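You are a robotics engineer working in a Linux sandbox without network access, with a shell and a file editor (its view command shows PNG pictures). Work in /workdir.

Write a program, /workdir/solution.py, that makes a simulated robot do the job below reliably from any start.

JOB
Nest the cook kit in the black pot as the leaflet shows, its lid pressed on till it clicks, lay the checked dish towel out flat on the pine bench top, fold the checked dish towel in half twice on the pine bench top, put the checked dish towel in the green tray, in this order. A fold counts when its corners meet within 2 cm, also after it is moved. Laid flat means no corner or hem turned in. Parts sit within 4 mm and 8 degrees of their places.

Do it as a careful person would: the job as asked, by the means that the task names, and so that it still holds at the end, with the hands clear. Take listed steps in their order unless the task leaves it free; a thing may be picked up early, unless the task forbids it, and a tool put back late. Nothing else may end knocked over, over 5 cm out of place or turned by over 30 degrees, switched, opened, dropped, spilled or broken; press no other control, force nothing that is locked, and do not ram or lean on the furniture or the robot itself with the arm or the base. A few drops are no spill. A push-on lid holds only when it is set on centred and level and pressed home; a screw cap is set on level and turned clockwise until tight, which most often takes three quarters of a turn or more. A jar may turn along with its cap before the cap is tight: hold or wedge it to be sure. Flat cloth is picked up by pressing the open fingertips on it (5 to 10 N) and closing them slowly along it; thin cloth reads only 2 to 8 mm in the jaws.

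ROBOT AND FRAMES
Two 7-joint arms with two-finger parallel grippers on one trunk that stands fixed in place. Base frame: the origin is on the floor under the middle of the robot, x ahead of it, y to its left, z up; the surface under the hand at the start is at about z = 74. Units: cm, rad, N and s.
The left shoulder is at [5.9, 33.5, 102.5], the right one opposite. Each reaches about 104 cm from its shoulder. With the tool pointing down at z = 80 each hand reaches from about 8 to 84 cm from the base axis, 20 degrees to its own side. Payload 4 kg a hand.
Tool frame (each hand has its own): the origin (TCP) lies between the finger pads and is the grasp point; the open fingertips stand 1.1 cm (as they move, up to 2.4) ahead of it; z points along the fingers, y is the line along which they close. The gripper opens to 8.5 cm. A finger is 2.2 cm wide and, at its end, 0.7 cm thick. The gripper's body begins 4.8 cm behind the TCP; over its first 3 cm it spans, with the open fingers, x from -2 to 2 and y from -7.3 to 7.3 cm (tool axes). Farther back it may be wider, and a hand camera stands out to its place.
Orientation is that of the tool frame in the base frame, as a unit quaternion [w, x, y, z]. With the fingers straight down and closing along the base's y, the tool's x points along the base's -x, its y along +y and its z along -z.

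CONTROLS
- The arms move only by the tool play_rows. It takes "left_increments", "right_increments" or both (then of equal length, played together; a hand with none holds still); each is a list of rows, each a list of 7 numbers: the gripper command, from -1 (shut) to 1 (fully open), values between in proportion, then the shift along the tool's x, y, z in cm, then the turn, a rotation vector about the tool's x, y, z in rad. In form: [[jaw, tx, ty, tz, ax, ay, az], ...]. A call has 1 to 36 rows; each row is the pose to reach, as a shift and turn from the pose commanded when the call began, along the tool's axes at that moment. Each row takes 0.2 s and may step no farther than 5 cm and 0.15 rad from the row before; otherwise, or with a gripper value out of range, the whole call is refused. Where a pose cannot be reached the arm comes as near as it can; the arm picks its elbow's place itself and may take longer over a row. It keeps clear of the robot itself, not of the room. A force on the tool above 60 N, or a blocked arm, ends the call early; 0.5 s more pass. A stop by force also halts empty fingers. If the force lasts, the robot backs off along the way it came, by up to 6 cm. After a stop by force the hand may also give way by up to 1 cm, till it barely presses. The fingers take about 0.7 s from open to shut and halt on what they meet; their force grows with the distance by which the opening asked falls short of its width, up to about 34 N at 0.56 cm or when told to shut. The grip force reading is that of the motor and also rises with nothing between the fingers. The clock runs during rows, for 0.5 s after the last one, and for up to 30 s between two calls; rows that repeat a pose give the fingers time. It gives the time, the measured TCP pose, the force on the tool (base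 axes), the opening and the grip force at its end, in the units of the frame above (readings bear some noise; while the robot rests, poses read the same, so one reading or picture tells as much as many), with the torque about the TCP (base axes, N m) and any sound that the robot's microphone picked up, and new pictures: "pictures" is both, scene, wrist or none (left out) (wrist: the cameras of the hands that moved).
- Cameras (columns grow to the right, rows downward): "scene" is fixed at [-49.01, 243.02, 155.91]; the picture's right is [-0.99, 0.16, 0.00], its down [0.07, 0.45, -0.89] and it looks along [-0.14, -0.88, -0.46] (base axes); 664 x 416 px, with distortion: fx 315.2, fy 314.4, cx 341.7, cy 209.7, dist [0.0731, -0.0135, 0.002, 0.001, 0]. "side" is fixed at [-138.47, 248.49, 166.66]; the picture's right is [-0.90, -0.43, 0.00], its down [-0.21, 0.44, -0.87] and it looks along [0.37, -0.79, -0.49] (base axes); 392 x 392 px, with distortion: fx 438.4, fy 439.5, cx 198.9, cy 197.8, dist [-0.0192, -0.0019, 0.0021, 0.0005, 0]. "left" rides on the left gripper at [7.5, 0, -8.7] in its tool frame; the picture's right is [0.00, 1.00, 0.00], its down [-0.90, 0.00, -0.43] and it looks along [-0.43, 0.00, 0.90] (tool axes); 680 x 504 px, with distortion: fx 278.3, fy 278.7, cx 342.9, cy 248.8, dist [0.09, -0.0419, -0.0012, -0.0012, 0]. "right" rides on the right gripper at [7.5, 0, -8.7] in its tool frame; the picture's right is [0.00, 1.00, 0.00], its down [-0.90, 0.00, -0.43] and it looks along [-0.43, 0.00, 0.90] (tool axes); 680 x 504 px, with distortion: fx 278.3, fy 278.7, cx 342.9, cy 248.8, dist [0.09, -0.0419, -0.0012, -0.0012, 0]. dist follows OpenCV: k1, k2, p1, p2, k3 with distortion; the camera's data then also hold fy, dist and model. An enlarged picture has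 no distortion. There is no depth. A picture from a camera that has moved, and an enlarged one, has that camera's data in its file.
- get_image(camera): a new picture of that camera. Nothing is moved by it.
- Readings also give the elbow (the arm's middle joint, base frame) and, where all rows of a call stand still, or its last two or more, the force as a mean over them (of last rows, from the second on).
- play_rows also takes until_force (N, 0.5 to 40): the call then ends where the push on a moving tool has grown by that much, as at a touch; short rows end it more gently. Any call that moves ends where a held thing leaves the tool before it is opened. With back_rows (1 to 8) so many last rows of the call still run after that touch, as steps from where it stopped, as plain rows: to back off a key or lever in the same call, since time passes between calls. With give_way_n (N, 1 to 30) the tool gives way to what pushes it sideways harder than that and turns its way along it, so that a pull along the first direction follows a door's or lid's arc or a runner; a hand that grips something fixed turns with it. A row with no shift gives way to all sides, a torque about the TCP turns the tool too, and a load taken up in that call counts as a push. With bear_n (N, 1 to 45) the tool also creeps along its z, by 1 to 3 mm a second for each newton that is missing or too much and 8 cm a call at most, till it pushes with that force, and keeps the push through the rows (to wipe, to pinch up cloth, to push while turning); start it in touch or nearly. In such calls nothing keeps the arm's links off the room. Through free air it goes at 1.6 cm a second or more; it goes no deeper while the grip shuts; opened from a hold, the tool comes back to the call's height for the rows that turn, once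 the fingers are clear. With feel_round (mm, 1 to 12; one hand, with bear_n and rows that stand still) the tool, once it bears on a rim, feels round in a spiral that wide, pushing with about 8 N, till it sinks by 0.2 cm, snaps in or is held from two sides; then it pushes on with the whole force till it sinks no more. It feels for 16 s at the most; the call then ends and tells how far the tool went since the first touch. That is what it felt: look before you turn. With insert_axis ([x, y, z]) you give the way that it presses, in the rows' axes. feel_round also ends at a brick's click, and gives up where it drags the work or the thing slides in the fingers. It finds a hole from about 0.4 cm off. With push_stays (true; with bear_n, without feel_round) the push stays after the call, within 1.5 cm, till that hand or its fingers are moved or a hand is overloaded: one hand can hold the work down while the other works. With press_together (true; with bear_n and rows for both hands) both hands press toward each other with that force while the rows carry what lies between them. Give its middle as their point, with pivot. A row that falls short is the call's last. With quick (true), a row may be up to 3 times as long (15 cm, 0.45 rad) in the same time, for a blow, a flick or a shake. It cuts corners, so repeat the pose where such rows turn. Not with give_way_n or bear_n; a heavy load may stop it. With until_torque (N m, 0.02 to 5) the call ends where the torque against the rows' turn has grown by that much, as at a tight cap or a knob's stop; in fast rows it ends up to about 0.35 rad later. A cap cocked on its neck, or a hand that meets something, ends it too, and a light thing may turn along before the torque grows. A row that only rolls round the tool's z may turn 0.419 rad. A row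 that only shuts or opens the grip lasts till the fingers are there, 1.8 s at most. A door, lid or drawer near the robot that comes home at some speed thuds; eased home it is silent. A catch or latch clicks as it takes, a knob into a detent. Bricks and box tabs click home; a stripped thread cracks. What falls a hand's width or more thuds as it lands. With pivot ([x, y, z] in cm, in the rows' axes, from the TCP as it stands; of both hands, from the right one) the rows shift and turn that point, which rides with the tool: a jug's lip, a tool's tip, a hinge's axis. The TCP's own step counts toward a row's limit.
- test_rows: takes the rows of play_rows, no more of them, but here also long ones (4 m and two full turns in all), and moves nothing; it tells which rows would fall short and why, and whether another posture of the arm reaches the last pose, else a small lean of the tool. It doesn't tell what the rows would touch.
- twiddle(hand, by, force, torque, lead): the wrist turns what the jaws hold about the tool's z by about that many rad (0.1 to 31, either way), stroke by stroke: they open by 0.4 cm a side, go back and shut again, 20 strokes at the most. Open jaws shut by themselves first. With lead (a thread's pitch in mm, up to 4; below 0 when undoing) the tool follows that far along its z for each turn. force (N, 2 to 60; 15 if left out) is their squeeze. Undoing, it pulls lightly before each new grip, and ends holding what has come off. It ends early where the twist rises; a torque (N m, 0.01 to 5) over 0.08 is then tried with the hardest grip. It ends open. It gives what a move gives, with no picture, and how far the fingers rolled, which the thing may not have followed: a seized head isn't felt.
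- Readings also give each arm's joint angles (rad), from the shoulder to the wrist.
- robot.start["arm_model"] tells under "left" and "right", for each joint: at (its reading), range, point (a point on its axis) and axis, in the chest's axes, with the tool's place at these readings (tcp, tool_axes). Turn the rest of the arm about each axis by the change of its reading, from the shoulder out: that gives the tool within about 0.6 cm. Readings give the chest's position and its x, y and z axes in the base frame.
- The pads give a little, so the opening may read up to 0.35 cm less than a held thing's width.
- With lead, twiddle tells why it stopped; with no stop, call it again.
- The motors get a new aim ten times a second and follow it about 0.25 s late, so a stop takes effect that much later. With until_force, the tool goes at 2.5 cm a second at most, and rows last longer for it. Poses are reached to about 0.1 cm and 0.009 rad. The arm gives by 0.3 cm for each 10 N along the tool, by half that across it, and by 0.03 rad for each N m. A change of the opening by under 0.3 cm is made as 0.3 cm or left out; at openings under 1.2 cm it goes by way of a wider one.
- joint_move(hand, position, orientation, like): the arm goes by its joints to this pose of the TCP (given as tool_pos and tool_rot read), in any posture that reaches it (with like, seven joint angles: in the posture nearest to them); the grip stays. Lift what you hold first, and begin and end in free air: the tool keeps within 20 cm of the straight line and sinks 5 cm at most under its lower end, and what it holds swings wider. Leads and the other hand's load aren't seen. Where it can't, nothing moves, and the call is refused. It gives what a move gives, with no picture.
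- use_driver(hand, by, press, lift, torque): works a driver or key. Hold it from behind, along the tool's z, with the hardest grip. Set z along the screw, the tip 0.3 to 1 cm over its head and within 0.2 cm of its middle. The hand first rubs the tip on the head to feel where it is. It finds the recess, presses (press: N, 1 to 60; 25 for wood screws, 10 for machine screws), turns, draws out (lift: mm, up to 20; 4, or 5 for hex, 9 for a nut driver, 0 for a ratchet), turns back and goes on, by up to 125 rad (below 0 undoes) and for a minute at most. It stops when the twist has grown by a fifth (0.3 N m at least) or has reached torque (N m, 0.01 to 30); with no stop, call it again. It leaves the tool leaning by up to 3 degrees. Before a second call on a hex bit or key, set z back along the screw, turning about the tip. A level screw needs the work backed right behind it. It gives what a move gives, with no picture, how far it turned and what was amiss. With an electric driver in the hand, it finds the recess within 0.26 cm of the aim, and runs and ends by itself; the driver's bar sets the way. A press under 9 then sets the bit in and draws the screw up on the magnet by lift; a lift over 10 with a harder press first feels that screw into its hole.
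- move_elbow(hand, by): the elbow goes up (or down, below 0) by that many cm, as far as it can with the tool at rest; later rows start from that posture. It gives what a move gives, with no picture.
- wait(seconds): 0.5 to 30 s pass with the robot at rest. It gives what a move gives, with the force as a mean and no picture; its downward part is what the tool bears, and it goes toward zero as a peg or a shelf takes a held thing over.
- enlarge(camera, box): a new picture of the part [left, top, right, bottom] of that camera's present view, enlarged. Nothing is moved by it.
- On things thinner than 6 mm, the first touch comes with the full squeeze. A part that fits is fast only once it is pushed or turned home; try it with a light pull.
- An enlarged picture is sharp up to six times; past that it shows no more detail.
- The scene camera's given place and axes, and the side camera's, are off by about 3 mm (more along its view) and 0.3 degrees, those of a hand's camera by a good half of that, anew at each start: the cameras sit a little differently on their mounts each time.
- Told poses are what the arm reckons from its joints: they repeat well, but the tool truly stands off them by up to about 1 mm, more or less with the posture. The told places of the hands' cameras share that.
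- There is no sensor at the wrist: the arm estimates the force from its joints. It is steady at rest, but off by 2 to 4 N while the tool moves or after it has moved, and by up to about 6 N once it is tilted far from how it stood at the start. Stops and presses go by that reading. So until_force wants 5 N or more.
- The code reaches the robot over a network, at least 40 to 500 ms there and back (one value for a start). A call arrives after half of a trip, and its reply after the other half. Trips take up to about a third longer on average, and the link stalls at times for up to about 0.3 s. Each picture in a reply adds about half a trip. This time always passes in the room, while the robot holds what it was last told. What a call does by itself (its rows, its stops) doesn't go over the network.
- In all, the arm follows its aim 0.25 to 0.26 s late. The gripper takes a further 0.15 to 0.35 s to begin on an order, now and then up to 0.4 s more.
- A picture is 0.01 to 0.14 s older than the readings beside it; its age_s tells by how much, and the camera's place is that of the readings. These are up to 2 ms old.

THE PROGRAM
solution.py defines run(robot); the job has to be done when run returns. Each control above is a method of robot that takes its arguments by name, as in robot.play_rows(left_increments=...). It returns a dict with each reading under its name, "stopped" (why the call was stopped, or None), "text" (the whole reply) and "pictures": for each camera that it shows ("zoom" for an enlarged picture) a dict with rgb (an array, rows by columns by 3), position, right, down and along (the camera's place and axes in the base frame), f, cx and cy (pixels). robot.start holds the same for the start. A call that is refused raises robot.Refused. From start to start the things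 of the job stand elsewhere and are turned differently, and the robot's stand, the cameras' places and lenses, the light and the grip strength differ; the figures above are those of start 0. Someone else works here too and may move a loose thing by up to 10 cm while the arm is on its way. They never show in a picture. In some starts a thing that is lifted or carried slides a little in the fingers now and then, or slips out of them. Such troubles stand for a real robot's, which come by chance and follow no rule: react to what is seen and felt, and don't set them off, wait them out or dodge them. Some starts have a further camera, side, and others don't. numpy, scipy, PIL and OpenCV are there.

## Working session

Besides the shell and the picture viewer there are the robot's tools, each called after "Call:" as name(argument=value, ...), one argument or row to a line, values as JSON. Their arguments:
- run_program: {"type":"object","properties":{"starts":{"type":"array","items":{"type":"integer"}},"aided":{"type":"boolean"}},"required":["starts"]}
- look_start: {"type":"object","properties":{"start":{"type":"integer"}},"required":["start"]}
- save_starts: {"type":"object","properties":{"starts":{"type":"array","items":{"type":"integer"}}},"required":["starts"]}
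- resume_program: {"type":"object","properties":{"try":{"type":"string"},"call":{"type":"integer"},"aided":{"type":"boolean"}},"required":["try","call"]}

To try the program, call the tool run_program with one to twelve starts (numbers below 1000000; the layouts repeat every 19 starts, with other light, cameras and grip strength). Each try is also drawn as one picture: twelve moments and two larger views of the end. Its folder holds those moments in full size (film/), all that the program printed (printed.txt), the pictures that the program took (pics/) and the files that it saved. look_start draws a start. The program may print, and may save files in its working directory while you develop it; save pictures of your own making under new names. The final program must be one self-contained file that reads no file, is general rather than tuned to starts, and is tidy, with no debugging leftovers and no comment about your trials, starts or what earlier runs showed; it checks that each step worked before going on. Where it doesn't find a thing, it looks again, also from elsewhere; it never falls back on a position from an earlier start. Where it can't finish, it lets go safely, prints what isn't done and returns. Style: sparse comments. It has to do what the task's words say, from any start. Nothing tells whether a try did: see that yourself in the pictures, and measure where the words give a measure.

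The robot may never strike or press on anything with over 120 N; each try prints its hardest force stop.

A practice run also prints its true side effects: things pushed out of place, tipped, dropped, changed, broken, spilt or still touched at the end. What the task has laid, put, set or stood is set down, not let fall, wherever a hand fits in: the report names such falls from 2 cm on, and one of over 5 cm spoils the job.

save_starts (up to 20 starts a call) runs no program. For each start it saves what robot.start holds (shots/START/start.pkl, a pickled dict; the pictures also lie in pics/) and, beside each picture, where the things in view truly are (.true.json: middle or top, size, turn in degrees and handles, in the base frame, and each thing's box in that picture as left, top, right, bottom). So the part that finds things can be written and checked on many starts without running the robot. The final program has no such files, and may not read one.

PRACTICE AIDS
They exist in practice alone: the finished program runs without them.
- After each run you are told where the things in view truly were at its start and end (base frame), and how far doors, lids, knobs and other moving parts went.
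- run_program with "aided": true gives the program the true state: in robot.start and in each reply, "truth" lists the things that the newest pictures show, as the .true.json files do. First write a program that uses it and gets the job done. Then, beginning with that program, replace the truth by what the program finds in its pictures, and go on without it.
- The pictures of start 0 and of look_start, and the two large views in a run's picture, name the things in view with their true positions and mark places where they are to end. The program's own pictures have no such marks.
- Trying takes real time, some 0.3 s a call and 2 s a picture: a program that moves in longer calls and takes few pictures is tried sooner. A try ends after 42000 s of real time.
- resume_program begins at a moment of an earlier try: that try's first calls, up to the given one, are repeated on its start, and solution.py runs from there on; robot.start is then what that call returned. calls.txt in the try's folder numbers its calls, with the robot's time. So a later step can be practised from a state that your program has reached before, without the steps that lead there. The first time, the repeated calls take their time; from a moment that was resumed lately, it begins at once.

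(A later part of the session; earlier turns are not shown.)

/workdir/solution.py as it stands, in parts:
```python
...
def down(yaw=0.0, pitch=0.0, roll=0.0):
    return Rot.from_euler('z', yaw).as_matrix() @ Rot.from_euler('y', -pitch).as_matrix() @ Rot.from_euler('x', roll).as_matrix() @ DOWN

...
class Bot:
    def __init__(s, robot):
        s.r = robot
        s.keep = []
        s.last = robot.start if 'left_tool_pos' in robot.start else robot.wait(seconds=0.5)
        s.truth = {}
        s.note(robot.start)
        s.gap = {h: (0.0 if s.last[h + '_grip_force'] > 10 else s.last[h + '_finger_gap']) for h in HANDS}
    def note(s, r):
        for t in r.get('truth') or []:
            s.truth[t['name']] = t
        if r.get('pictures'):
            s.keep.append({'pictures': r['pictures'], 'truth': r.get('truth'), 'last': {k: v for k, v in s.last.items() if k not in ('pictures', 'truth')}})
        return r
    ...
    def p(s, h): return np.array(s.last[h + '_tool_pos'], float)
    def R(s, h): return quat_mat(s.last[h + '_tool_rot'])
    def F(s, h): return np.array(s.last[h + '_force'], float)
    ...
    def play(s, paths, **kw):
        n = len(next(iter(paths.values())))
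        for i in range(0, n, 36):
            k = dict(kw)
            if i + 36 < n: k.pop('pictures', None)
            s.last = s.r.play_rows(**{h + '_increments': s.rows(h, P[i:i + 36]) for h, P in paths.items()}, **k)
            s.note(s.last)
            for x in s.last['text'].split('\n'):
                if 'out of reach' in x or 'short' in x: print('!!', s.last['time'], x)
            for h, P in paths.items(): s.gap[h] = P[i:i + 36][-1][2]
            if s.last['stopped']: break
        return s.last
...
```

```bash
mkdir -p /workdir/src && cd /workdir/src && cat > a_core.py <<'EOF'
"""Nest the cook kit, then flatten the dish towel, fold it twice and lay it in the tray."""
from collections import namedtuple

import cv2
import numpy as np
from scipy import ndimage, optimize
from scipy.spatial.transform import Rotation

BENCH = 74.0
HANDS = ('left', 'right')
SHOULDER = {'left': np.array([5.9, 33.5, 102.5]), 'right': np.array([5.9, -33.5, 102.5])}
YAW_MIDDLE = {'left': 2.5, 'right': -2.5}
WRIST_LENGTH = 31.0
WRIST_RANGE = (25.4, 72.6)
CAMERA_OUT, CAMERA_BACK = 7.5, 8.7
OPEN = 8.5
DOWN = np.diag([-1.0, 1.0, -1.0])


class Failed(Exception):
    """A step cannot be finished."""


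# ---------------------------------------------------------------- geometry

def vec(*values):
    return np.array(values, float)


def at(xy, z):
    return vec(xy[0], xy[1], z)


def norm(v):
    return float(np.linalg.norm(v))


def unit(v):
    return np.asarray(v, float) / max(norm(v), 1e-9)


def heading(angle):
    return vec(np.cos(angle), np.sin(angle))


def angle_of(v):
    return float(np.arctan2(v[1], v[0]))


def across(v):
    return vec(-v[1], v[0])


def wrap(angle, near=0.0, period=2 * np.pi):
    return near + (angle - near + period / 2) % period - period / 2


def tip_ahead(gap):
    """How far the fingertips stand ahead of the TCP at this opening."""
    return np.sqrt(5.75 ** 2 - (gap / 2 - 0.57) ** 2) - 3.32


class Pose(namedtuple('Pose', 'p yaw gap lean', defaults=[(0.0, 0.0)])):
    """TCP place, turn about the vertical, opening, and the way the fingers lean (rad).

    At yaw 0 the fingers close along y and the camera stands out toward -x.
    """

    @property
    def matrix(self):
        tilt = Rotation.from_rotvec([self.lean[1], -self.lean[0], 0.0])
        return (tilt * Rotation.from_euler('z', self.yaw)).as_matrix() @ DOWN

    def but(self, **changes):
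        return self._replace(**changes)

    def shifted(self, x=0.0, y=0.0, z=0.0):
        return self.but(p=self.p + vec(x, y, z))

    def blend(self, other, t):
        return Pose(self.p + (other.p - self.p) * t, self.yaw + (other.yaw - self.yaw) * t, other.gap,
                    np.add(self.lean, np.subtract(other.lean, self.lean) * t))


def wrist_distance(hand, pose):
    return norm(pose.p - pose.matrix[:, 2] * WRIST_LENGTH - SHOULDER[hand])


def within_reach(hand, pose, limit=0.9):
    """The pose with the least further lean that the arm can reach."""
    outward = unit((pose.p - SHOULDER[hand])[:2])
    way = outward if wrist_distance(hand, pose) > WRIST_RANGE[1] else -outward
    for lean in np.arange(0.0, limit, 0.02):
        leaned = pose.but(lean=np.add(pose.lean, way * lean))
        if WRIST_RANGE[0] <= wrist_distance(hand, leaned) <= WRIST_RANGE[1]:
            break
    return leaned


# ---------------------------------------------------------------- pictures

class View:
    """A picture with its camera."""

    def __init__(self, picture, correction=(0.0, 0.0, 0.0)):
        self.rgb = np.asarray(picture['rgb'], np.float32)
        self.origin = np.asarray(picture['position'], float) + correction
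        self.axes = np.array([picture['right'], picture['down'], picture['along']], float)
        self.focal = vec(picture['f'], picture.get('fy', picture['f']))
        self.centre = vec(picture['cx'], picture['cy'])
        self.dist = np.asarray(picture.get('dist', np.zeros(5)), float)

    def project(self, points):
        local = (np.asarray(points, float) - self.origin) @ self.axes.T
        depth = np.maximum(local[..., 2], 1e-3)
        x, y = local[..., 0] / depth, local[..., 1] / depth
        r2 = x * x + y * y
        k1, k2, p1, p2, k3 = self.dist
        radial = 1 + r2 * (k1 + r2 * (k2 + r2 * k3))
        u = x * radial + 2 * p1 * x * y + p2 * (r2 + 2 * x * x)
        v = y * radial + p1 * (r2 + 2 * y * y) + 2 * p2 * x * y
        pixels = np.stack([u, v], -1) * self.focal + self.centre
        pixels[r2 > 2.2] = -1e4
        return pixels

    def sample(self, points):
        """Colours at a 2-D array of points, and which of them the picture holds."""
        pixels = self.project(points).astype(np.float32)
        height, width = self.rgb.shape[:2]
        seen = (pixels >= 1).all(-1) & (pixels[..., 0] < width - 2) & (pixels[..., 1] < height - 2)
        colours = cv2.remap(self.rgb, pixels[..., 0], pixels[..., 1], cv2.INTER_LINEAR,
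                            borderMode=cv2.BORDER_REPLICATE)
        return colours, seen


# ---------------------------------------------------------------- the arms

class Arms:
    def __init__(self, robot):
        self.robot = robot
        self.last = robot.start
        self.yaw = {hand: 0.0 for hand in HANDS}
        self.gap = {hand: OPEN for hand in HANDS}
        self.mount = {hand: np.zeros(3) for hand in HANDS}

    def matrix(self, hand):
        w, x, y, z = self.last[hand + '_tool_rot']
        return Rotation.from_quat([x, y, z, w]).as_matrix()

    def pose(self, hand):
        matrix = self.matrix(hand)
        lean = unit(matrix[:2, 2]) * np.arccos(np.clip(-matrix[2, 2], -1, 1))
        upright = Rotation.from_rotvec([-lean[1], lean[0], 0.0]).as_matrix() @ matrix
        yaw = wrap(np.arctan2(-upright[0, 1], upright[1, 1]), self.yaw[hand])
        return Pose(vec(*self.last[hand + '_tool_pos']), yaw, self.gap[hand], lean)

    def width(self, hand):
        return self.last[hand + '_finger_gap']

    def squeeze(self, hand):
        return self.last[hand + '_grip_force']

    def rows(self, hand, poses):
        p, matrix = self.pose(hand).p, self.matrix(hand)
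        return [[float(np.clip(2 * pose.gap / OPEN - 1, -1, 1)), *map(float, matrix.T @ (pose.p - p)),
                 *map(float, Rotation.from_matrix(matrix.T @ pose.matrix).as_rotvec())] for pose in poses]

    def play(self, paths, **options):
        """Run equally long lists of poses; returns why they were stopped, or None."""
        count = len(next(iter(paths.values())))
        for first in range(0, count, 22):
            part = {hand: path[first:first + 22] for hand, path in paths.items()}
            self.last = self.robot.play_rows(
                **{hand + '_increments': self.rows(hand, path) for hand, path in part.items()}, **options)
            for hand, path in part.items():
                self.yaw[hand], self.gap[hand] = path[-1].yaw, path[-1].gap
            if self.last['stopped']:
                return self.last['stopped']
            if len(paths) == 2 and 'out of reach' in self.last['text']:
                return 'out of reach'
        return None

    def paths(self, legs, step):
        """Rows along straight legs, each a {hand: pose}."""
        here = {hand: self.pose(hand) for hand in legs[0]}
        paths = {hand: [] for hand in here}
        for leg in legs:
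            count = 1
            for hand, goal in leg.items():
                turn = abs(goal.yaw - here[hand].yaw) + norm(np.subtract(goal.lean, here[hand].lean))
                count = max(count, int(np.ceil(max(norm(goal.p - here[hand].p) / step, turn / 0.13))))
            for hand, goal in leg.items():
                paths[hand] += [here[hand].blend(goal, (i + 1) / count) for i in range(count)]
                here[hand] = goal
        return paths

    def both(self, *legs, step=4.0, **options):
        return self.play(self.paths(legs, step), **options)

    def move(self, hand, *poses, step=4.0, **options):
        return self.both(*[{hand: pose} for pose in poses], step=step, **options)

    def jaws(self, hands, gaps, **options):
        rows = [[float(np.clip(2 * gap / OPEN - 1, -1, 1))] + [0.0] * 6 for gap in gaps]
        self.last = self.robot.play_rows(**{hand + '_increments': rows for hand in hands}, **options)
        self.gap.update({hand: gaps[-1] for hand in hands})
        return self.last['stopped']

    def travel(self, hand, goal, height, **options):
        """Up to the height, across, and down to the goal."""
        here = self.pose(hand)
        poses = [within_reach(hand, goal.but(p=at(goal.p, max(height, goal.p[2]))))]
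        if here.p[2] < height - 0.5:
            poses.insert(0, within_reach(hand, here.but(p=at(here.p, height))))
        if goal.p[2] < height - 0.01:
            poses.append(within_reach(hand, goal))
        return self.move(hand, *poses, **options)

    def settle(self, hand, goal):
        """Take out what a move left over."""
        if norm(goal.p - self.pose(hand).p) > 0.07:
            self.move(hand, goal)

    def pause(self, seconds):
        self.last = self.robot.wait(seconds=seconds)

    def look(self, hand, box=None):
        if box is None:
            picture = self.robot.get_image(camera=hand)['pictures'][hand]
        else:
            picture = self.robot.enlarge(camera=hand, box=[int(v) for v in box])['pictures']['zoom']
        return View(picture, self.matrix(hand) @ self.mount[hand])


def camera_pose(hand, xy, height, yaw, gap=OPEN):
    """The pose that puts the hand's camera at this place, looking down."""
    pose = Pose(at(xy, height), yaw, gap)
    for _ in range(3):
        pose = pose.but(p=at(xy, height) - pose.matrix @ vec(CAMERA_OUT, 0.0, -CAMERA_BACK))
        pose = within_reach(hand, pose.but(lean=(0.0, 0.0)))
    return pose
EOF
cat > /workdir/dev/dbg.py <<'EOF'

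# ================================================================ development hooks
import pickle, traceback, os, time as _time
KEEP, TRUTH, TAG = [], {}, ['']

class Spy:
    def __init__(s, robot):
        s._r = robot; s.Refused = robot.Refused; s.start = robot.start; s.now = dict(robot.start); s._note(robot.start); s.n = 0
    def _note(s, r):
        for t in r.get('truth') or []: TRUTH[t['name']] = t
        if 'left_tool_pos' in r: s.now = {k: v for k, v in r.items() if k not in ('pictures', 'truth', 'arm_model')}
        if r.get('pictures'):
            pics = {k: dict(p, rgb=cv2.imencode('.png', np.ascontiguousarray(p['rgb']))[1]) for k, p in r['pictures'].items() if k not in ('scene', 'side')}
            KEEP.append({'pictures': pics, 'truth': r.get('truth'), 'last': s.now, 'tag': TAG[0]})
        for x in (r.get('text') or '').split('\n'):
            if 'out of reach' in x or 'heard' in x or ('stopped' in x and 'force on the tool changed' not in x): log('   !!', x[:170])
        return r
    def __getattr__(s, name):
        f = getattr(s._r, name)
        def call(**kw):
            s.n += name != 'test_rows'
            return s._note(f(**kw)) if name != 'test_rows' else f(**kw)
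        return call

SPY, LOG = [None], []
def log(*a):
    s = SPY[0]
    def f(v):
        if isinstance(v, (np.ndarray, list, tuple)):
            try: return str(np.round(np.array(v, float), 2).tolist())
            except Exception: return str(v)
        return f'{v:.2f}' if isinstance(v, (float, np.floating)) else str(v)
    LOG.append((f"[{s.n} {s.now.get('time', 0):.0f}s p{len(KEEP) - 1}] " if s else '') + ' '.join(f(v) for v in a))

def spied(body):
    def run(robot):
        SPY[0] = Spy.__new__(Spy); SPY[0].n = 0; SPY[0].now = {}; SPY[0].__init__(robot)
        try:
            body(SPY[0])
        except Exception:
            log(traceback.format_exc()); print(traceback.format_exc()[-300:])
        finally:
            pickle.dump(KEEP, open('keep.pkl', 'wb')); open('log.txt', 'w').write('\n'.join(LOG) + '\n')
    return run
EOF
cat > /workdir/dev/t.py <<'EOF'

PLAN = [('windscreen ring', 5.6, 4.65, 1.65, 5.4, 6.9, 6.4, 0.3),
        ('brass dish', 2.0, 3.85, 0.45, 4.6, 6.1, 5.7, 0.3),
        ('purple can stove', 4.5, 2.9, 0.55, 6.2, 4.4, 4.8, 0.5),
        ('orange flame cover', 3.6, 3.25, 1.3, 3.0, 0.0, 1.4, 3.0),
        ('white fuel measure', 1.6, 1.4, 1.0, 4.2, 2.4, 2.8, 5.2),
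        ('billy lid', 2.8, 5.2, 1.2, 4.0, 0.0, 2.2, 7.1)]

def body(robot):
    a = Arms(robot); h = 'left'
    T = lambda n: np.array(TRUTH[n]['centre'])
    def look(tag, hand=h):
        TAG[0] = tag; return a.look(hand)
    def over(c, top, R, yaw, gap):
        a.travel(h, camera_pose(h, c[:2] - heading(yaw) * 0.3 * R, top + 20, yaw, gap), 91)
    def rel(name, tag):
        log(' ', tag, T(name) - a.pose(h).p, TRUTH[name]['tilt'], 'gap', a.width(h), a.squeeze(h))
    a.both({'left': camera_pose('left', (37, 22), 122, 0.0), 'right': camera_pose('right', (38, -36), 126, 0.0)})
    look('overview'); look('bench', 'right')
    pot = T('black billy pot')
    for yaw in (np.pi, 0.0):
        over(pot, 82.7, 5, yaw, OPEN); look('pot')
    for name, H, R, depth, g0, g1, gn, seat in PLAN:
        c = T(name); pot = T('black billy pot'); top = c[2] + H / 2
        yaw = wrap(angle_of(pot - c), 0.6, np.pi) if norm((pot - c)[:2]) < 15 else 0.0
        if norm((c - SHOULDER[h])[:2]) < 25: yaw = angle_of(c - SHOULDER[h])
        for k in range(3):
            over(c, top, R, yaw, g0); look('top ' + name)
            if norm(T(name) - c) < 0.5: break
            log('MOVED', name, c, T(name)); c = T(name); top = c[2] + H / 2
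        grip = within_reach(h, Pose(at(c, top - depth + tip_ahead(gn)), yaw, g0))
        a.move(h, grip.but(p=at(c, 86.5)), grip.shifted(z=depth + 1.2))
        look('near ' + name)
        if norm(T(name) - c) > 0.5: log('MOVED LATE', name, c, T(name)); return
        log(name, c, 'yaw', yaw, 'lean', grip.lean, a.move(h, grip, step=0.5, until_force=6))
        a.jaws([h], [g1] * 2); look('gripped ' + name); rel(name, 'gripped')
        grip = grip.but(gap=g1); up = grip.shifted(z=83.9 - (top - H))
        for k in range(2):
            if not a.move(h, up, step=2.5): break
        look('lifted ' + name); rel(name, 'lifted')
        a.travel(h, camera_pose(h, pot[:2] - heading(yaw) * 1.5, 102.7, yaw, g1).but(lean=grip.lean), 91, step=3); look('potview ' + name)
        if norm(T('black billy pot') - pot) > 0.5: log('POT MOVED', pot, T('black billy pot'))
        pot = T('black billy pot')
        up = up.but(p=at(pot, up.p[2])); a.move(h, up.shifted(z=2), up, step=3); look('held ' + name); rel(name, 'over')
        down_ = up.shifted(z=74.9 + seat - 83.9)
        st = a.move(h, down_.shifted(z=-0.6), step=0.5, until_force=5); log('  down', a.pose(h).p[2] - down_.p[2], bool(st))
        if 'lid' in name:
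            for f in (22, 32, 44):
                a.jaws([h], [0] * 10, bear_n=f); log('  press', f)
                if 'snap' in a.last['text']: break
        a.jaws([h], [a.width(h) + (0.6 if g0 > g1 else -1.0)] * 2)
        a.move(h, a.pose(h).but(p=at(pot, 90)))
        over(pot, 82.7, 5, yaw, OPEN); look('placed ' + name); log('  placed', T(name) - T('black billy pot'), TRUTH[name]['tilt'], 'pot', T('black billy pot') - pot)

run = spied(body)
EOF
cd /workdir && cat src/a_core.py dev/dbg.py dev/t.py > solution.py && python3 -c "import solution"
```

```text
(no output)
```

Call:
run_program(
  starts=[1,2,3,5,8,10,11,13,14,15,17,18],
  aided=true,
)

```text
start 1: the program ran to its end; ended at 152 s after 118 calls; force stops 0; side effects: none; picture: runs/021_start1/film.png
truly, at the start (base frame, cm): windscreen ring middle [57.5, 28.5, 77.7], turned -90.0 degrees; brass dish middle [34.9, 32.8, 75.9], turned -20.0 degrees; purple can stove middle [45.6, 30.7, 77.2], turned 144.0 degrees; orange flame cover middle [46.3, 12.5, 76.7], turned -90.0 degrees; white fuel measure middle [48.4, 20.1, 75.7], turned -54.0 degrees; billy lid middle [34.9, 14.5, 76.3], turned 75.0 degrees; checked dish towel middle [60.3, -8.7, 76.5], its own corners [[59.9, -23.6, 74.1], [56.1, -12.4, 74.1], [66.7, 2.9, 74.1], [69.9, -8.1, 74.1]], 18% lying open; pine bench top top [66.5, -15.5, 74.0], turned 90.0 degrees; camp tray top [47.2, -41.7, 74.4], turned -77.0 degrees; cook kit board middle [47.5, 21.0, 75.0], turned -90.0 degrees; black billy pot middle [57.3, 13.8, 78.8], turned -90.0 degrees; green tray middle [47.2, -41.7, 75.5], turned -77.0 degrees
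truly, at the end (base frame, cm): windscreen ring middle [57.4, 13.8, 78.0], turned -90.0 degrees; brass dish middle [57.5, 13.5, 76.2], turned -21.0 degrees; purple can stove middle [57.5, 13.7, 77.7], turned 144.0 degrees; orange flame cover middle [57.6, 13.7, 79.7], turned -90.0 degrees; billy lid middle [57.4, 13.7, 83.4], turned 75.0 degrees; checked dish towel middle [60.3, -8.7, 76.5], its own corners [[59.9, -23.6, 74.1], [56.1, -12.4, 74.1], [66.7, 2.9, 74.1], [69.9, -8.1, 74.1]], 18% lying open; pine bench top top [66.5, -15.5, 74.0], turned 90.0 degrees; camp tray top [47.2, -41.7, 74.4], turned -77.0 degrees; black billy pot middle [57.4, 13.7, 78.8], turned -90.0 degrees; cook kit board middle [47.5, 21.0, 75.0], turned -90.0 degrees; cook kit leaflet middle [91.9, -15.1, 87.3], turned -103.0 degrees; green tray middle [47.2, -41.7, 75.5], turned -77.0 degrees

start 2: the program ran to its end; ended at 6 s after 5 calls; force stops 0; side effects: none; picture: runs/021_start2/film.png
truly, at the start (base frame, cm): windscreen ring middle [62.1, 37.1, 77.7], turned 12.0 degrees; brass dish middle [39.5, 33.6, 75.9], turned -15.0 degrees; purple can stove middle [49.2, 33.9, 77.2], turned -1.0 degrees; orange flame cover middle [51.3, 17.5, 76.7], turned -90.0 degrees; white fuel measure middle [50.5, 26.2, 75.7], turned -90.0 degrees; billy lid middle [38.7, 18.7, 76.3], turned -70.0 degrees; checked dish towel middle [64.3, -3.9, 76.7], its own corners [[66.1, -17.5, 74.1], [61.7, -7.4, 74.1], [70.6, 8.5, 74.1], [61.5, -8.9, 80.5]], 15% lying open; pine bench top top [71.5, -10.5, 74.0], turned 90.0 degrees; camp tray top [49.7, -48.4, 74.4], turned -88.0 degrees; cook kit board middle [52.5, 26.0, 75.0], turned -90.0 degrees; black billy pot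 middle [62.3, 18.8, 78.8], turned -90.0 degrees
truly, at the end (base frame, cm): windscreen ring middle [62.1, 37.1, 77.7], turned 12.0 degrees; brass dish middle [39.5, 33.6, 75.9], turned -15.0 degrees; purple can stove middle [49.2, 33.9, 77.2], turned -1.0 degrees; orange flame cover middle [51.3, 17.5, 76.7], turned -90.0 degrees; white fuel measure middle [50.5, 26.2, 75.7], turned -90.0 degrees; billy lid middle [38.7, 18.7, 76.3], turned -70.0 degrees; checked dish towel middle [64.3, -3.9, 76.7], its own corners [[66.1, -17.5, 74.1], [61.7, -7.4, 74.1], [70.6, 8.5, 74.1], [61.5, -8.9, 80.5]], 15% lying open; pine bench top top [71.5, -10.5, 74.0], turned 90.0 degrees; camp tray top [49.7, -48.4, 74.4], turned -88.0 degrees; black billy pot middle [62.3, 18.8, 78.8], turned -90.0 degrees; cook kit board middle [52.5, 26.0, 75.0], turned -90.0 degrees; green tray middle [49.7, -48.4, 75.5], turned -88.0 degrees
t_rows' else f(**kw)
                   ~^^^^^^
           ~~~~~~~~~~~~^^
Refused: row 1 steps farther than a row can; nothing moved

start 3: the program ran to its end; ended at 7 s after 5 calls; force stops 0; side effects: none; picture: runs/021_start3/film.png
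truly, at the start (base frame, cm): windscreen ring middle [52.5, 42.3, 77.7], turned -74.0 degrees; brass dish middle [31.9, 36.5, 75.9], turned 25.0 degrees; purple can stove middle [41.5, 39.5, 77.2], turned -90.0 degrees; orange flame cover middle [41.3, 22.5, 76.7], turned -90.0 degrees; white fuel measure middle [41.5, 33.3, 75.7], turned -104.0 degrees; billy lid middle [31.3, 25.0, 76.3], turned -90.0 degrees; checked dish towel middle [49.6, -0.3, 76.9], its own corners [[50.0, -13.5, 74.1], [46.1, -2.9, 74.1], [57.1, 9.3, 74.1], [47.3, -5.7, 80.5]], 15% lying open; pine bench top top [61.5, -5.5, 74.0], turned 90.0 degrees; camp tray top [41.5, -42.3, 74.4], turned -98.0 degrees; cook kit board middle [42.5, 31.0, 75.0], turned -90.0 degrees; black billy pot middle [52.3, 23.8, 78.8], turned -90.0 degrees
truly, at the end (base frame, cm): windscreen ring middle [52.5, 42.3, 77.7], turned -74.0 degrees; brass dish middle [31.9, 36.5, 75.9], turned 25.0 degrees; purple can stove middle [41.5, 39.5, 77.2], turned -90.0 degrees; orange flame cover middle [41.3, 22.5, 76.7], turned -90.0 degrees; white fuel measure middle [41.5, 33.3, 75.7], turned -104.0 degrees; billy lid middle [31.3, 25.0, 76.3], turned -90.0 degrees; checked dish towel middle [49.6, -0.3, 76.9], its own corners [[50.0, -13.5, 74.1], [46.1, -2.9, 74.1], [57.1, 9.3, 74.1], [47.3, -5.7, 80.5]], 15% lying open; pine bench top top [61.5, -5.5, 74.0], turned 90.0 degrees; camp tray top [41.5, -42.3, 74.4], turned -98.0 degrees; black billy pot middle [52.3, 23.8, 78.8], turned -90.0 degrees; cook kit board middle [42.5, 31.0, 75.0], turned -90.0 degrees; green tray middle [41.5, -42.3, 75.5], turned -98.0 degrees
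t_rows' else f(**kw)
                   ~^^^^^^
           ~~~~~~~~~~~~^^
Refused: row 1 steps farther than a row can; nothing moved

start 5: the program ran to its end; ended at 161 s after 118 calls; force stops 0; side effects: none; picture: runs/021_start5/film.png
truly, at the start (base frame, cm): windscreen ring middle [51.1, 27.0, 77.7], turned -4.0 degrees; brass dish middle [27.6, 26.5, 75.9], turned 163.0 degrees; purple can stove middle [41.5, 29.5, 77.2], turned -90.0 degrees; orange flame cover middle [41.3, 12.5, 76.7], turned -90.0 degrees; white fuel measure middle [40.5, 21.2, 75.7], turned -90.0 degrees; billy lid middle [31.3, 15.0, 76.3], turned -90.0 degrees; checked dish towel middle [56.9, -13.4, 76.3], its own corners [[56.5, -27.1, 74.1], [52.6, -17.2, 74.1], [62.1, 0.4, 74.1], [63.4, -16.8, 74.6]], 19% lying open; pine bench top top [61.5, -15.5, 74.0], turned 90.0 degrees; camp tray top [41.6, -48.5, 74.4], turned -73.0 degrees; black billy pot middle [52.3, 13.8, 78.8], turned -90.0 degrees; cook kit board middle [42.5, 21.0, 75.0], turned -90.0 degrees; cook kit leaflet middle [88.2, -20.6, 87.3], turned -81.0 degrees
truly, at the end (base frame, cm): windscreen ring middle [52.7, 13.5, 78.0], turned -2.0 degrees; brass dish middle [52.7, 13.6, 76.2], turned 163.0 degrees; purple can stove middle [52.9, 13.6, 77.7], turned -89.0 degrees; orange flame cover middle [52.7, 13.6, 79.7], turned -89.0 degrees; billy lid middle [52.7, 13.5, 83.4], turned -90.0 degrees; checked dish towel middle [56.9, -13.4, 76.3], its own corners [[56.5, -27.1, 74.1], [52.6, -17.2, 74.1], [62.1, 0.4, 74.1], [63.4, -16.8, 74.6]], 19% lying open; camp tray top [41.6, -48.5, 74.4], turned -73.0 degrees; black billy pot middle [52.7, 13.5, 78.8], turned -93.0 degrees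; cook kit board middle [42.5, 21.0, 75.0], turned -90.0 degrees; green tray middle [41.6, -48.5, 75.5], turned -73.0 degrees

start 8: the program ran to its end; ended at 7 s after 5 calls; force stops 0; side effects: none; picture: runs/021_start8/film.png
truly, at the start (base frame, cm): windscreen ring middle [52.5, 38.5, 77.7], turned -90.0 degrees; brass dish middle [29.6, 42.7, 75.9], turned -130.0 degrees; purple can stove middle [41.0, 42.3, 77.2], turned 83.0 degrees; orange flame cover middle [41.3, 22.5, 76.7], turned -90.0 degrees; white fuel measure middle [43.9, 29.9, 75.7], turned 157.0 degrees; billy lid middle [31.3, 25.0, 76.3], turned -90.0 degrees; checked dish towel middle [47.9, -3.9, 76.2], its own corners [[52.5, -16.9, 74.1], [45.5, -7.9, 74.1], [49.6, 10.6, 74.1], [56.9, -3.3, 74.3]], 19% lying open; pine bench top top [61.5, -5.5, 74.0], turned 90.0 degrees; camp tray top [41.8, -34.6, 74.4], turned -89.0 degrees; cook kit board middle [42.5, 31.0, 75.0], turned -90.0 degrees; black billy pot middle [52.3, 23.8, 78.8], turned -90.0 degrees; green tray middle [41.8, -34.6, 75.5], turned -89.0 degrees
truly, at the end (base frame, cm): windscreen ring middle [52.5, 38.5, 77.7], turned -90.0 degrees; brass dish middle [29.6, 42.7, 75.9], turned -130.0 degrees; purple can stove middle [41.0, 42.3, 77.2], turned 83.0 degrees; orange flame cover middle [41.3, 22.5, 76.7], turned -90.0 degrees; white fuel measure middle [43.9, 29.9, 75.7], turned 157.0 degrees; billy lid middle [31.3, 25.0, 76.3], turned -90.0 degrees; checked dish towel middle [47.9, -3.9, 76.2], its own corners [[52.5, -16.9, 74.1], [45.5, -7.9, 74.1], [49.6, 10.6, 74.1], [56.9, -3.3, 74.3]], 19% lying open; pine bench top top [61.5, -5.5, 74.0], turned 90.0 degrees; camp tray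 top [41.8, -34.6, 74.4], turned -89.0 degrees; black billy pot middle [52.3, 23.8, 78.8], turned -90.0 degrees; cook kit board middle [42.5, 31.0, 75.0], turned -90.0 degrees; green tray middle [41.8, -34.6, 75.5], turned -89.0 degrees
t_rows' else f(**kw)
                   ~^^^^^^
           ~~~~~~~~~~~~^^
Refused: row 1 steps farther than a row can; nothing moved

start 10: the program ran to its end; ended at 23 s after 13 calls; force stops 0; side effects: none; picture: runs/021_start10/film.png
truly, at the start (base frame, cm): windscreen ring middle [62.5, 23.5, 77.7], turned -90.0 degrees; brass dish middle [42.5, 22.7, 75.9], turned 88.0 degrees; purple can stove middle [51.5, 24.5, 77.2], turned -90.0 degrees; orange flame cover middle [51.8, 9.2, 76.7], turned 11.0 degrees; white fuel measure middle [50.5, 16.2, 75.7], turned -90.0 degrees; billy lid middle [41.3, 10.0, 76.3], turned -90.0 degrees; checked dish towel middle [61.7, -18.7, 76.1], its own corners [[62.0, -32.3, 74.1], [56.5, -22.7, 74.1], [66.5, -8.5, 74.1], [73.3, -15.3, 74.2]], 22% lying open; pine bench top top [71.5, -20.5, 74.0], turned 90.0 degrees; camp tray top [52.7, -47.8, 74.4], turned -100.0 degrees; cook kit board middle [52.5, 16.0, 75.0], turned -90.0 degrees; black billy pot middle [62.3, 8.8, 78.8], turned -90.0 degrees; green tray middle [52.7, -47.8, 75.5], turned -100.0 degrees
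truly, at the end (base frame, cm): windscreen ring middle [59.7, 20.7, 77.7], turned -90.0 degrees; brass dish middle [42.5, 22.7, 75.9], turned 88.0 degrees; purple can stove middle [51.5, 24.5, 77.2], turned -90.0 degrees; orange flame cover middle [51.8, 9.2, 76.7], turned 11.0 degrees; white fuel measure middle [50.5, 16.2, 75.7], turned -90.0 degrees; billy lid middle [41.3, 10.0, 76.3], turned -90.0 degrees; checked dish towel middle [61.7, -18.7, 76.1], its own corners [[62.0, -32.3, 74.1], [56.5, -22.7, 74.1], [66.5, -8.5, 74.1], [73.3, -15.3, 74.2]], 22% lying open; pine bench top top [71.5, -20.5, 74.0], turned 90.0 degrees; camp tray top [52.7, -47.8, 74.4], turned -100.0 degrees; cook kit board middle [52.5, 16.0, 75.0], turned -90.0 degrees; black billy pot middle [62.3, 8.8, 78.8], turned -90.0 degrees; compass cross middle [69.5, 14.0, 42.6], turned -45.0 degrees; vane boom middle [53.5, 10.5, 42.8], turned -90.0 degrees; green tray middle [52.7, -47.8, 75.5], turned -100.0 degrees

start 11: the program ran to its end; ended at 5 s after 5 calls; force stops 0; side effects: none; picture: runs/021_start11/film.png
truly, at the start (base frame, cm): windscreen ring middle [52.5, 32.8, 77.7], turned 109.0 degrees; brass dish middle [29.2, 30.9, 75.9], turned 162.0 degrees; purple can stove middle [41.5, 29.5, 77.2], turned -90.0 degrees; orange flame cover middle [41.3, 12.5, 76.7], turned -90.0 degrees; white fuel measure middle [51.2, 22.9, 75.7], turned -73.0 degrees; billy lid middle [31.4, 13.4, 76.3], turned -90.0 degrees; checked dish towel middle [52.0, -10.5, 76.6], its own corners [[53.3, -22.8, 74.1], [48.1, -13.0, 74.1], [60.4, 0.7, 74.1], [57.6, -11.8, 75.6]], 15% lying open; pine bench top top [61.5, -15.5, 74.0], turned 90.0 degrees; camp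 tray top [40.3, -44.9, 74.4], turned -87.0 degrees; black billy pot middle [52.3, 13.8, 78.8], turned -90.0 degrees; cook kit leaflet middle [88.2, -16.5, 87.3], turned -93.0 degrees; cook kit board middle [42.5, 21.0, 75.0], turned -90.0 degrees; green tray middle [40.3, -44.9, 75.5], turned -87.0 degrees
truly, at the end (base frame, cm): windscreen ring middle [52.5, 32.8, 77.7], turned 109.0 degrees; brass dish middle [29.2, 30.9, 75.9], turned 162.0 degrees; purple can stove middle [41.5, 29.5, 77.2], turned -90.0 degrees; orange flame cover middle [41.3, 12.5, 76.7], turned -90.0 degrees; white fuel measure middle [51.2, 22.9, 75.7], turned -73.0 degrees; billy lid middle [31.4, 13.4, 76.3], turned -90.0 degrees; checked dish towel middle [52.0, -10.5, 76.6], its own corners [[53.3, -22.8, 74.1], [48.1, -13.0, 74.1], [60.4, 0.7, 74.1], [57.6, -11.8, 75.6]], 15% lying open; pine bench top top [61.5, -15.5, 74.0], turned 90.0 degrees; camp tray top [40.3, -44.9, 74.4], turned -87.0 degrees; black billy pot middle [52.3, 13.8, 78.8], turned -90.0 degrees; cook kit board middle [42.5, 21.0, 75.0], turned -90.0 degrees; green tray middle [40.3, -44.9, 75.5], turned -87.0 degrees
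t_rows' else f(**kw)
                   ~^^^^^^
           ~~~~~~~~~~~~^^
Refused: row 1 steps farther than a row can; nothing moved

start 13: the program ran to its end; ended at 139 s after 118 calls; force stops 0; side effects: none; picture: runs/021_start13/film.png
truly, at the start (base frame, cm): windscreen ring middle [52.5, 28.5, 77.7], turned -90.0 degrees; brass dish middle [26.6, 30.5, 75.9], turned -48.0 degrees; purple can stove middle [39.3, 26.8, 77.2], turned -108.0 degrees; orange flame cover middle [41.3, 12.5, 76.7], turned -90.0 degrees; white fuel measure middle [44.2, 20.4, 75.7], turned -86.0 degrees; billy lid middle [30.8, 12.9, 76.3], turned 93.0 degrees; checked dish towel middle [51.6, -13.9, 76.4], its own corners [[53.5, -25.6, 74.1], [47.8, -17.7, 74.1], [56.8, -3.5, 74.1], [55.4, -19.3, 78.4]], 18% lying open; pine bench top top [61.5, -15.5, 74.0], turned 90.0 degrees; camp tray top [40.3, -46.8, 74.4], turned -95.0 degrees; cook kit board middle [42.5, 21.0, 75.0], turned -90.0 degrees; black billy pot middle [52.3, 13.8, 78.8], turned -90.0 degrees
truly, at the end (base frame, cm): windscreen ring middle [52.3, 13.9, 78.0], turned -90.0 degrees; brass dish middle [52.1, 13.9, 76.2], turned -49.0 degrees; purple can stove middle [52.3, 13.7, 77.7], turned -107.0 degrees; orange flame cover middle [52.4, 13.8, 79.7], turned -90.0 degrees; billy lid middle [52.3, 13.8, 83.4], turned 93.0 degrees; checked dish towel middle [51.6, -13.9, 76.4], its own corners [[53.5, -25.6, 74.1], [47.8, -17.7, 74.1], [56.8, -3.5, 74.1], [55.4, -19.3, 78.4]], 18% lying open; pine bench top top [61.5, -15.5, 74.0], turned 90.0 degrees; camp tray top [40.3, -46.8, 74.4], turned -95.0 degrees; black billy pot middle [52.3, 13.8, 78.8], turned -90.0 degrees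; cook kit board middle [42.5, 21.0, 75.0], turned -90.0 degrees; cook kit leaflet middle [85.0, -15.2, 87.3], turned -103.0 degrees; green tray middle [40.3, -46.8, 75.5], turned -95.0 degrees

start 14: the program ran to its end; ended at 5 s after 5 calls; force stops 0; side effects: none; picture: runs/021_start14/film.png
truly, at the start (base frame, cm): windscreen ring middle [51.5, 25.9, 77.7], turned 93.0 degrees; brass dish middle [31.5, 29.0, 75.9], turned -90.0 degrees; purple can stove middle [41.5, 29.5, 77.2], turned -90.0 degrees; orange flame cover middle [41.3, 12.5, 76.7], turned -90.0 degrees; white fuel measure middle [39.1, 21.4, 75.7], turned 110.0 degrees; billy lid middle [28.4, 13.9, 76.3], turned 154.0 degrees; checked dish towel middle [53.2, -15.9, 76.5], its own corners [[55.1, -28.4, 74.1], [49.2, -21.3, 74.1], [59.3, -5.7, 74.1], [60.3, -20.3, 76.5]], 15% lying open; pine bench top top [61.5, -15.5, 74.0], turned 90.0 degrees; camp tray top [42.7, -43.9, 74.4], turned -104.0 degrees; black billy pot middle [52.3, 13.8, 78.8], turned -90.0 degrees; cook kit board middle [42.5, 21.0, 75.0], turned -90.0 degrees; cook kit leaflet middle [85.5, -15.3, 87.3], turned -90.0 degrees
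truly, at the end (base frame, cm): windscreen ring middle [51.5, 25.9, 77.7], turned 93.0 degrees; brass dish middle [31.5, 29.0, 75.9], turned -90.0 degrees; purple can stove middle [41.5, 29.5, 77.2], turned -90.0 degrees; orange flame cover middle [41.3, 12.5, 76.7], turned -90.0 degrees; white fuel measure middle [39.1, 21.4, 75.7], turned 110.0 degrees; billy lid middle [28.4, 13.9, 76.3], turned 154.0 degrees; checked dish towel middle [53.2, -15.9, 76.5], its own corners [[55.1, -28.4, 74.1], [49.2, -21.3, 74.1], [59.3, -5.7, 74.1], [60.3, -20.3, 76.5]], 15% lying open; pine bench top top [61.5, -15.5, 74.0], turned 90.0 degrees; camp tray top [42.7, -43.9, 74.4], turned -104.0 degrees; black billy pot middle [52.3, 13.8, 78.8], turned -90.0 degrees; cook kit board middle [42.5, 21.0, 75.0], turned -90.0 degrees; green tray middle [42.7, -43.9, 75.5], turned -104.0 degrees
t_rows' else f(**kw)
                   ~^^^^^^
           ~~~~~~~~~~~~^^
Refused: row 1 steps farther than a row can; nothing moved

start 15: the program ran to its end; ended at 81 s after 49 calls; force stops 0; side effects: none; picture: runs/021_start15/film.png
truly, at the start (base frame, cm): windscreen ring middle [53.2, 27.7, 77.7], turned -176.0 degrees; brass dish middle [26.8, 24.1, 75.9], turned 73.0 degrees; purple can stove middle [40.4, 24.3, 77.2], turned -15.0 degrees; orange flame cover middle [41.3, 7.5, 76.7], turned -90.0 degrees; white fuel measure middle [44.4, 15.7, 75.7], turned 4.0 degrees; billy lid middle [31.3, 10.0, 76.3], turned -90.0 degrees; checked dish towel middle [48.1, -12.0, 76.3], its own corners [[48.1, -25.3, 74.4], [43.9, -14.8, 74.1], [57.1, -3.4, 74.1], [52.9, -18.9, 74.2]], 19% lying open; pine bench top top [61.5, -20.5, 74.0], turned 90.0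 degrees; camp tray top [42.0, -48.1, 74.4], turned -80.0 degrees; cook kit board middle [42.5, 16.0, 75.0], turned -90.0 degrees; black billy pot middle [52.3, 8.8, 78.8], turned -90.0 degrees; green tray middle [42.0, -48.1, 75.5], turned -80.0 degrees; cook kit leaflet middle [90.2, -28.8, 87.3], turned -93.0 degrees
truly, at the end (base frame, cm): windscreen ring middle [52.4, 8.8, 78.0], turned -176.0 degrees; brass dish middle [52.3, 8.9, 76.2], turned 74.0 degrees; purple can stove middle [49.6, 26.0, 77.2], turned -16.0 degrees; orange flame cover middle [41.3, 7.5, 76.7], turned -90.0 degrees; white fuel measure middle [44.4, 15.7, 75.7], turned 4.0 degrees; billy lid middle [31.3, 10.0, 76.3], turned -90.0 degrees; checked dish towel middle [48.1, -12.0, 76.3], its own corners [[48.1, -25.3, 74.4], [43.9, -14.8, 74.1], [57.1, -3.4, 74.1], [52.9, -18.9, 74.2]], 19% lying open; pine bench top top [61.5, -20.5, 74.0], turned 90.0 degrees; camp tray top [42.0, -48.1, 74.4], turned -80.0 degrees; cook kit board middle [42.5, 16.0, 75.0], turned -90.0 degrees; black billy pot middle [52.3, 8.8, 78.8], turned -90.0 degrees; vane boom middle [43.5, 10.5, 42.8], turned -90.0 degrees; green tray middle [42.0, -48.1, 75.5], turned -80.0 degrees

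start 17: the program ran to its end; ended at 5 s after 5 calls; force stops 0; side effects: none; picture: runs/021_start17/film.png
truly, at the start (base frame, cm): windscreen ring middle [56.1, 30.0, 77.7], turned 177.0 degrees; brass dish middle [35.9, 31.3, 75.9], turned 14.0 degrees; purple can stove middle [46.5, 34.5, 77.2], turned -90.0 degrees; orange flame cover middle [46.3, 17.5, 76.7], turned -90.0 degrees; white fuel measure middle [43.6, 28.2, 75.7], turned -100.0 degrees; billy lid middle [36.3, 20.0, 76.3], turned -90.0 degrees; checked dish towel middle [52.1, -9.6, 76.3], its own corners [[54.0, -23.0, 74.1], [47.8, -13.0, 74.1], [58.4, 2.4, 74.1], [56.8, -14.5, 77.8]], 18% lying open; pine bench top top [66.5, -10.5, 74.0], turned 90.0 degrees; camp tray top [44.6, -40.5, 74.4], turned -91.0 degrees; black billy pot middle [57.3, 18.8, 78.8], turned -90.0 degrees; cook kit board middle [47.5, 26.0, 75.0], turned -90.0 degrees
truly, at the end (base frame, cm): windscreen ring middle [56.1, 30.0, 77.7], turned 177.0 degrees; brass dish middle [35.9, 31.3, 75.9], turned 14.0 degrees; purple can stove middle [46.5, 34.5, 77.2], turned -90.0 degrees; orange flame cover middle [46.3, 17.5, 76.7], turned -90.0 degrees; white fuel measure middle [43.6, 28.2, 75.7], turned -100.0 degrees; billy lid middle [36.3, 20.0, 76.3], turned -90.0 degrees; checked dish towel middle [52.1, -9.6, 76.3], its own corners [[54.0, -23.0, 74.1], [47.8, -13.0, 74.1], [58.4, 2.4, 74.1], [56.8, -14.5, 77.8]], 18% lying open; pine bench top top [66.5, -10.5, 74.0], turned 90.0 degrees; camp tray top [44.6, -40.5, 74.4], turned -91.0 degrees; black billy pot middle [57.3, 18.8, 78.8], turned -90.0 degrees; cook kit board middle [47.5, 26.0, 75.0], turned -90.0 degrees; green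 tray middle [44.6, -40.5, 75.5], turned -91.0 degrees
t_rows' else f(**kw)
                   ~^^^^^^
           ~~~~~~~~~~~~^^
Refused: row 1 steps farther than a row can; nothing moved

start 18: the program ran to its end; ended at 170 s after 118 calls; force stops 0; side effects: none; picture: runs/021_start18/film.png
truly, at the start (base frame, cm): windscreen ring middle [53.1, 37.2, 77.7], turned -139.0 degrees; brass dish middle [30.1, 36.0, 75.9], turned 127.0 degrees; purple can stove middle [41.5, 34.5, 77.2], turned -90.0 degrees; orange flame cover middle [41.3, 17.5, 76.7], turned -90.0 degrees; white fuel measure middle [49.1, 27.2, 75.7], turned -150.0 degrees; billy lid middle [27.4, 17.7, 76.3], turned -96.0 degrees; checked dish towel middle [52.7, -5.8, 76.5], its own corners [[53.0, -19.5, 74.1], [48.3, -8.9, 74.1], [60.0, 5.4, 74.1], [53.4, -9.5, 79.6]], 17% lying open; pine bench top top [61.5, -10.5, 74.0], turned 90.0 degrees; camp tray top [42.2, -45.6, 74.4], turned -85.0 degrees; black billy pot middle [52.3, 18.8, 78.8], turned -90.0 degrees; cook kit board middle [42.5, 26.0, 75.0], turned -90.0 degrees
truly, at the end (base frame, cm): windscreen ring middle [52.5, 18.8, 78.0], turned -139.0 degrees; brass dish middle [52.6, 18.6, 76.2], turned 126.0 degrees; purple can stove middle [52.5, 18.8, 77.7], turned -97.0 degrees; billy lid middle [52.4, 18.8, 83.4], turned -96.0 degrees; checked dish towel middle [52.7, -5.8, 76.5], its own corners [[53.0, -19.5, 74.1], [48.3, -8.9, 74.1], [60.0, 5.4, 74.1], [53.4, -9.5, 79.6]], 17% lying open; pine bench top top [61.5, -10.5, 74.0], turned 90.0 degrees; camp tray top [42.2, -45.6, 74.4], turned -85.0 degrees; black billy pot middle [52.4, 18.8, 78.8], turned -90.0 degrees; cook kit board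 middle [42.5, 26.0, 75.0], turned -90.0 degrees; cook kit leaflet middle [88.6, -11.3, 87.3], turned -98.0 degrees; green tray middle [42.2, -45.6, 75.5], turned -85.0 degrees
```

```bash
cd /workdir; head -n 3 runs/021_start2/log.txt | cut -c1-200; cat runs/021_start2/calls.txt; for s in 10 15 18; do echo == $s; cat runs/021_start$s/log.txt | cut -c1-150; done; for s in 1 5 13; do echo == $s; grep -E "placed|!!|MOVED|down" runs/021_start$s/log.txt | cut -c1-150; done
```

```text
[4 6s p2]    !! left hand out of reach, approached as far as the arm can: row 6 (row 6: joint 6, 7 at its end (1 is at the shoulder); short by 0.9 cm and 0.14 rad)
[5 6s p2] Traceback (most recent call last):
  File "solution.py", line 280, in run
1 3.4 s play_rows
2 3.5 s get_image
3 3.8 s get_image
4 5.7 s play_rows
== 10
[13 22s p6] MOVED LATE windscreen ring [62.5, 23.5, 77.7] [59.7, 20.7, 77.7]
== 15
[14 26s p6] windscreen ring [53.2, 27.7, 77.7] yaw 0.00 lean [0.0, 0.0] None
[16 28s p7]   gripped [-0.04, 0.04, -2.85] 1 gap 6.92 0.00
[18 30s p8]   lifted [0.0, -0.05, -2.81] 2 gap 6.92 0.20
[22 36s p10]   over [0.05, 0.0, -2.77] 2 gap 6.92 0.00
[23 41s p10]   down 0.20 True
[27 47s p11]   placed [0.1, 0.0, -0.8] 0 pot [0.0, 0.0, 0.0]
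[32 55s p13] brass dish [26.8, 24.1, 75.9] yaw -0.42 lean [-0.05, 0.02] None
[34 57s p14]   gripped [0.0, 0.07, -2.37] 1 gap 6.12 0.00
[36 59s p15]   lifted [-0.02, -0.01, -2.4] 1 gap 6.12 0.10
[40 66s p17]   over [0.02, 0.07, -2.34] 1 gap 6.12 0.00
[41 71s p17]   down 2.04 True
[45 76s p18]   placed [0.0, 0.1, -2.6] 0 pot [0.0, 0.0, 0.0]
[49 80s p20] MOVED LATE purple can stove [40.4, 24.3, 77.2] [49.6, 26.0, 77.2]
== 18
[14 26s p6] windscreen ring [53.1, 37.2, 77.7] yaw 0.00 lean [0.0, 0.0] None
[16 27s p7]   gripped [0.02, -0.06, -2.81] 1 gap 6.93 0.10
[18 29s p8]   lifted [0.1, -0.05, -2.78] 1 gap 6.93 0.00
[22 34s p10]   over [0.06, -0.02, -2.78] 1 gap 6.93 0.10
[23 39s p10]   down 0.21 True
[27 44s p11]   placed [0.0, 0.0, -0.8] 0 pot [0.1, 0.0, 0.0]
[32 50s p13] brass dish [30.1, 36.0, 75.9] yaw 0.10 lean [-0.02, -0.0] None
[34 52s p14]   gripped [-0.09, -0.03, -2.53] 1 gap 6.11 0.10
[36 54s p15]   lifted [-0.03, 0.01, -2.49] 1 gap 6.11 0.10
[40 60s p17]   over [-0.05, -0.02, -2.5] 1 gap 6.11 0.10
[41 64s p17]   down 1.97 True
[45 69s p18]   placed [0.2, -0.2, -2.6] 0 pot [0.0, 0.0, 0.0]
[50 76s p20] purple can stove [41.5, 34.5, 77.2] yaw 0.00 lean [0.0, 0.0] None
[52 78s p21]   gripped [0.02, -0.01, -3.83] 0 gap 4.77 17.90
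[54 80s p22]   lifted [0.06, -0.06, -3.86] 0 gap 4.77 18.60
[58 85s p24]   over [-0.01, 0.01, -3.91] 0 gap 4.72 16.90
[59 90s p24]   down 0.04 True
[63 94s p25]   placed [0.0, 0.0, -1.1] 0 pot [0.0, 0.0, 0.0]
[68 101s p27] orange flame cover [41.3, 17.5, 76.7] yaw 0.12 lean [0.0, 0.0] None
[70 102s p28]   gripped [-0.03, 0.03, -2.97] 0 gap 1.36 27.60
[72 104s p29]   lifted [-0.06, -0.08, -2.92] 1 gap 1.36 27.70
[76 109s p31]   over [0.05, 0.04, -2.9] 0 gap 1.36 28.20
[77 113s p31]   down 0.02 True
[81 118s p32]   placed [0.1, 0.0, 0.9] 0 pot [0.0, 0.0, 0.0]
[86 126s p34] white fuel measure [49.1, 27.2, 75.7] yaw 1.95 lean [0.0, 0.0] None
[88 128s p35]   gripped [0.06, -0.02, -2.12] 0 gap 2.75 18.30
[90 130s p36]   lifted [0.0, -0.01, -2.15] 0 gap 2.75 18.60
[94 134s p38]   over [0.06, 0.06, -2.16] 0 gap 2.75 18.20
[95 137s p38]   down -0.07 True
[99 141s p39]   placed [0.0, 0.1, 2.1] 0 pot [0.0, 0.0, 0.0]
[104 150s p41] billy lid [27.4, 17.7, 76.3] yaw 0.00 lean [0.0, 0.0] None
[106 151s p42]   gripped [0.0, 0.01, -2.6] 0 gap 2.12 27.90
[108 153s p43]   lifted [0.04, -0.02, -2.66] 0 gap 2.12 27.80
[112 159s p45]   over [-0.01, -0.01, -2.62] 0 gap 2.12 27.30
[113 162s p45]   down 0.11 True
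[114 164s p45]    !! heard: snap
[114 164s p45]   press 22
[118 170s p46]   placed [0.0, 0.0, 4.6] 0 pot [0.0, 0.0, 0.0]
== 1
[23 35s p10]   down 0.24 True
[27 39s p11]   placed [0.0, 0.0, -0.8] 0 pot [0.0, 0.0, 0.0]
[41 59s p17]   down 1.97 True
[45 64s p18]   placed [0.0, -0.2, -2.6] 0 pot [0.0, 0.0, 0.0]
[59 82s p24]   down 0.05 True
[63 87s p25]   placed [0.1, 0.0, -1.1] 0 pot [0.0, 0.0, 0.0]
[77 103s p31]   down 0.01 True
[81 108s p32]   placed [0.1, 0.0, 0.9] 0 pot [0.0, 0.0, 0.0]
[95 124s p38]   down 0.04 True
[99 128s p39]   placed [0.0, 0.0, 2.1] 0 pot [0.0, 0.0, 0.0]
[113 145s p45]   down 0.14 True
[114 147s p45]    !! heard: snap
[118 152s p46]   placed [0.0, 0.0, 4.6] 0 pot [0.1, -0.1, 0.0]
== 5
[23 34s p10]   down 7.02 True
[27 37s p11]   placed [-0.2, 0.5, 5.4] 16 pot [0.3, -0.5, 0.0]
[41 58s p17]   down 1.99 True
[45 64s p18]   placed [0.0, 0.1, -2.6] 0 pot [0.0, 0.1, 0.0]
[59 84s p24]   down 0.03 True
[63 90s p25]   placed [0.3, 0.1, -1.1] 0 pot [0.0, 0.0, 0.0]
[77 108s p31]   down 0.10 True
[81 113s p32]   placed [0.0, 0.1, 0.9] 0 pot [0.0, 0.0, 0.0]
[95 130s p38]   down -0.01 True
[99 136s p39]   placed [0.1, 0.1, 2.1] 0 pot [0.0, 0.0, 0.0]
[113 153s p45]   down 0.18 True
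[114 156s p45]    !! heard: snap
[118 161s p46]   placed [0.0, 0.0, 4.6] 0 pot [0.1, 0.1, 0.0]
== 13
[23 33s p10]   down 0.23 True
[27 37s p11]   placed [0.0, 0.1, -0.8] 0 pot [0.0, 0.0, 0.0]
[41 55s p17]   down 2.07 True
[45 59s p18]   placed [-0.3, 0.1, -2.6] 0 pot [0.0, 0.0, 0.0]
[59 75s p24]   down 0.03 True
[63 79s p25]   placed [-0.1, 0.0, -1.1] 0 pot [0.0, 0.0, 0.0]
[77 94s p31]   down 0.01 True
[81 98s p32]   placed [0.0, 0.0, 0.9] 0 pot [0.0, 0.0, 0.0]
[95 114s p38]   down -0.01 True
[99 118s p39]   placed [0.0, -0.1, 2.1] 0 pot [0.0, 0.0, 0.0]
[113 132s p45]   down 0.12 True
[114 135s p45]    !! heard: snap
[118 139s p46]   placed [0.0, 0.0, 4.6] 0 pot [0.0, 0.0, 0.0]
```

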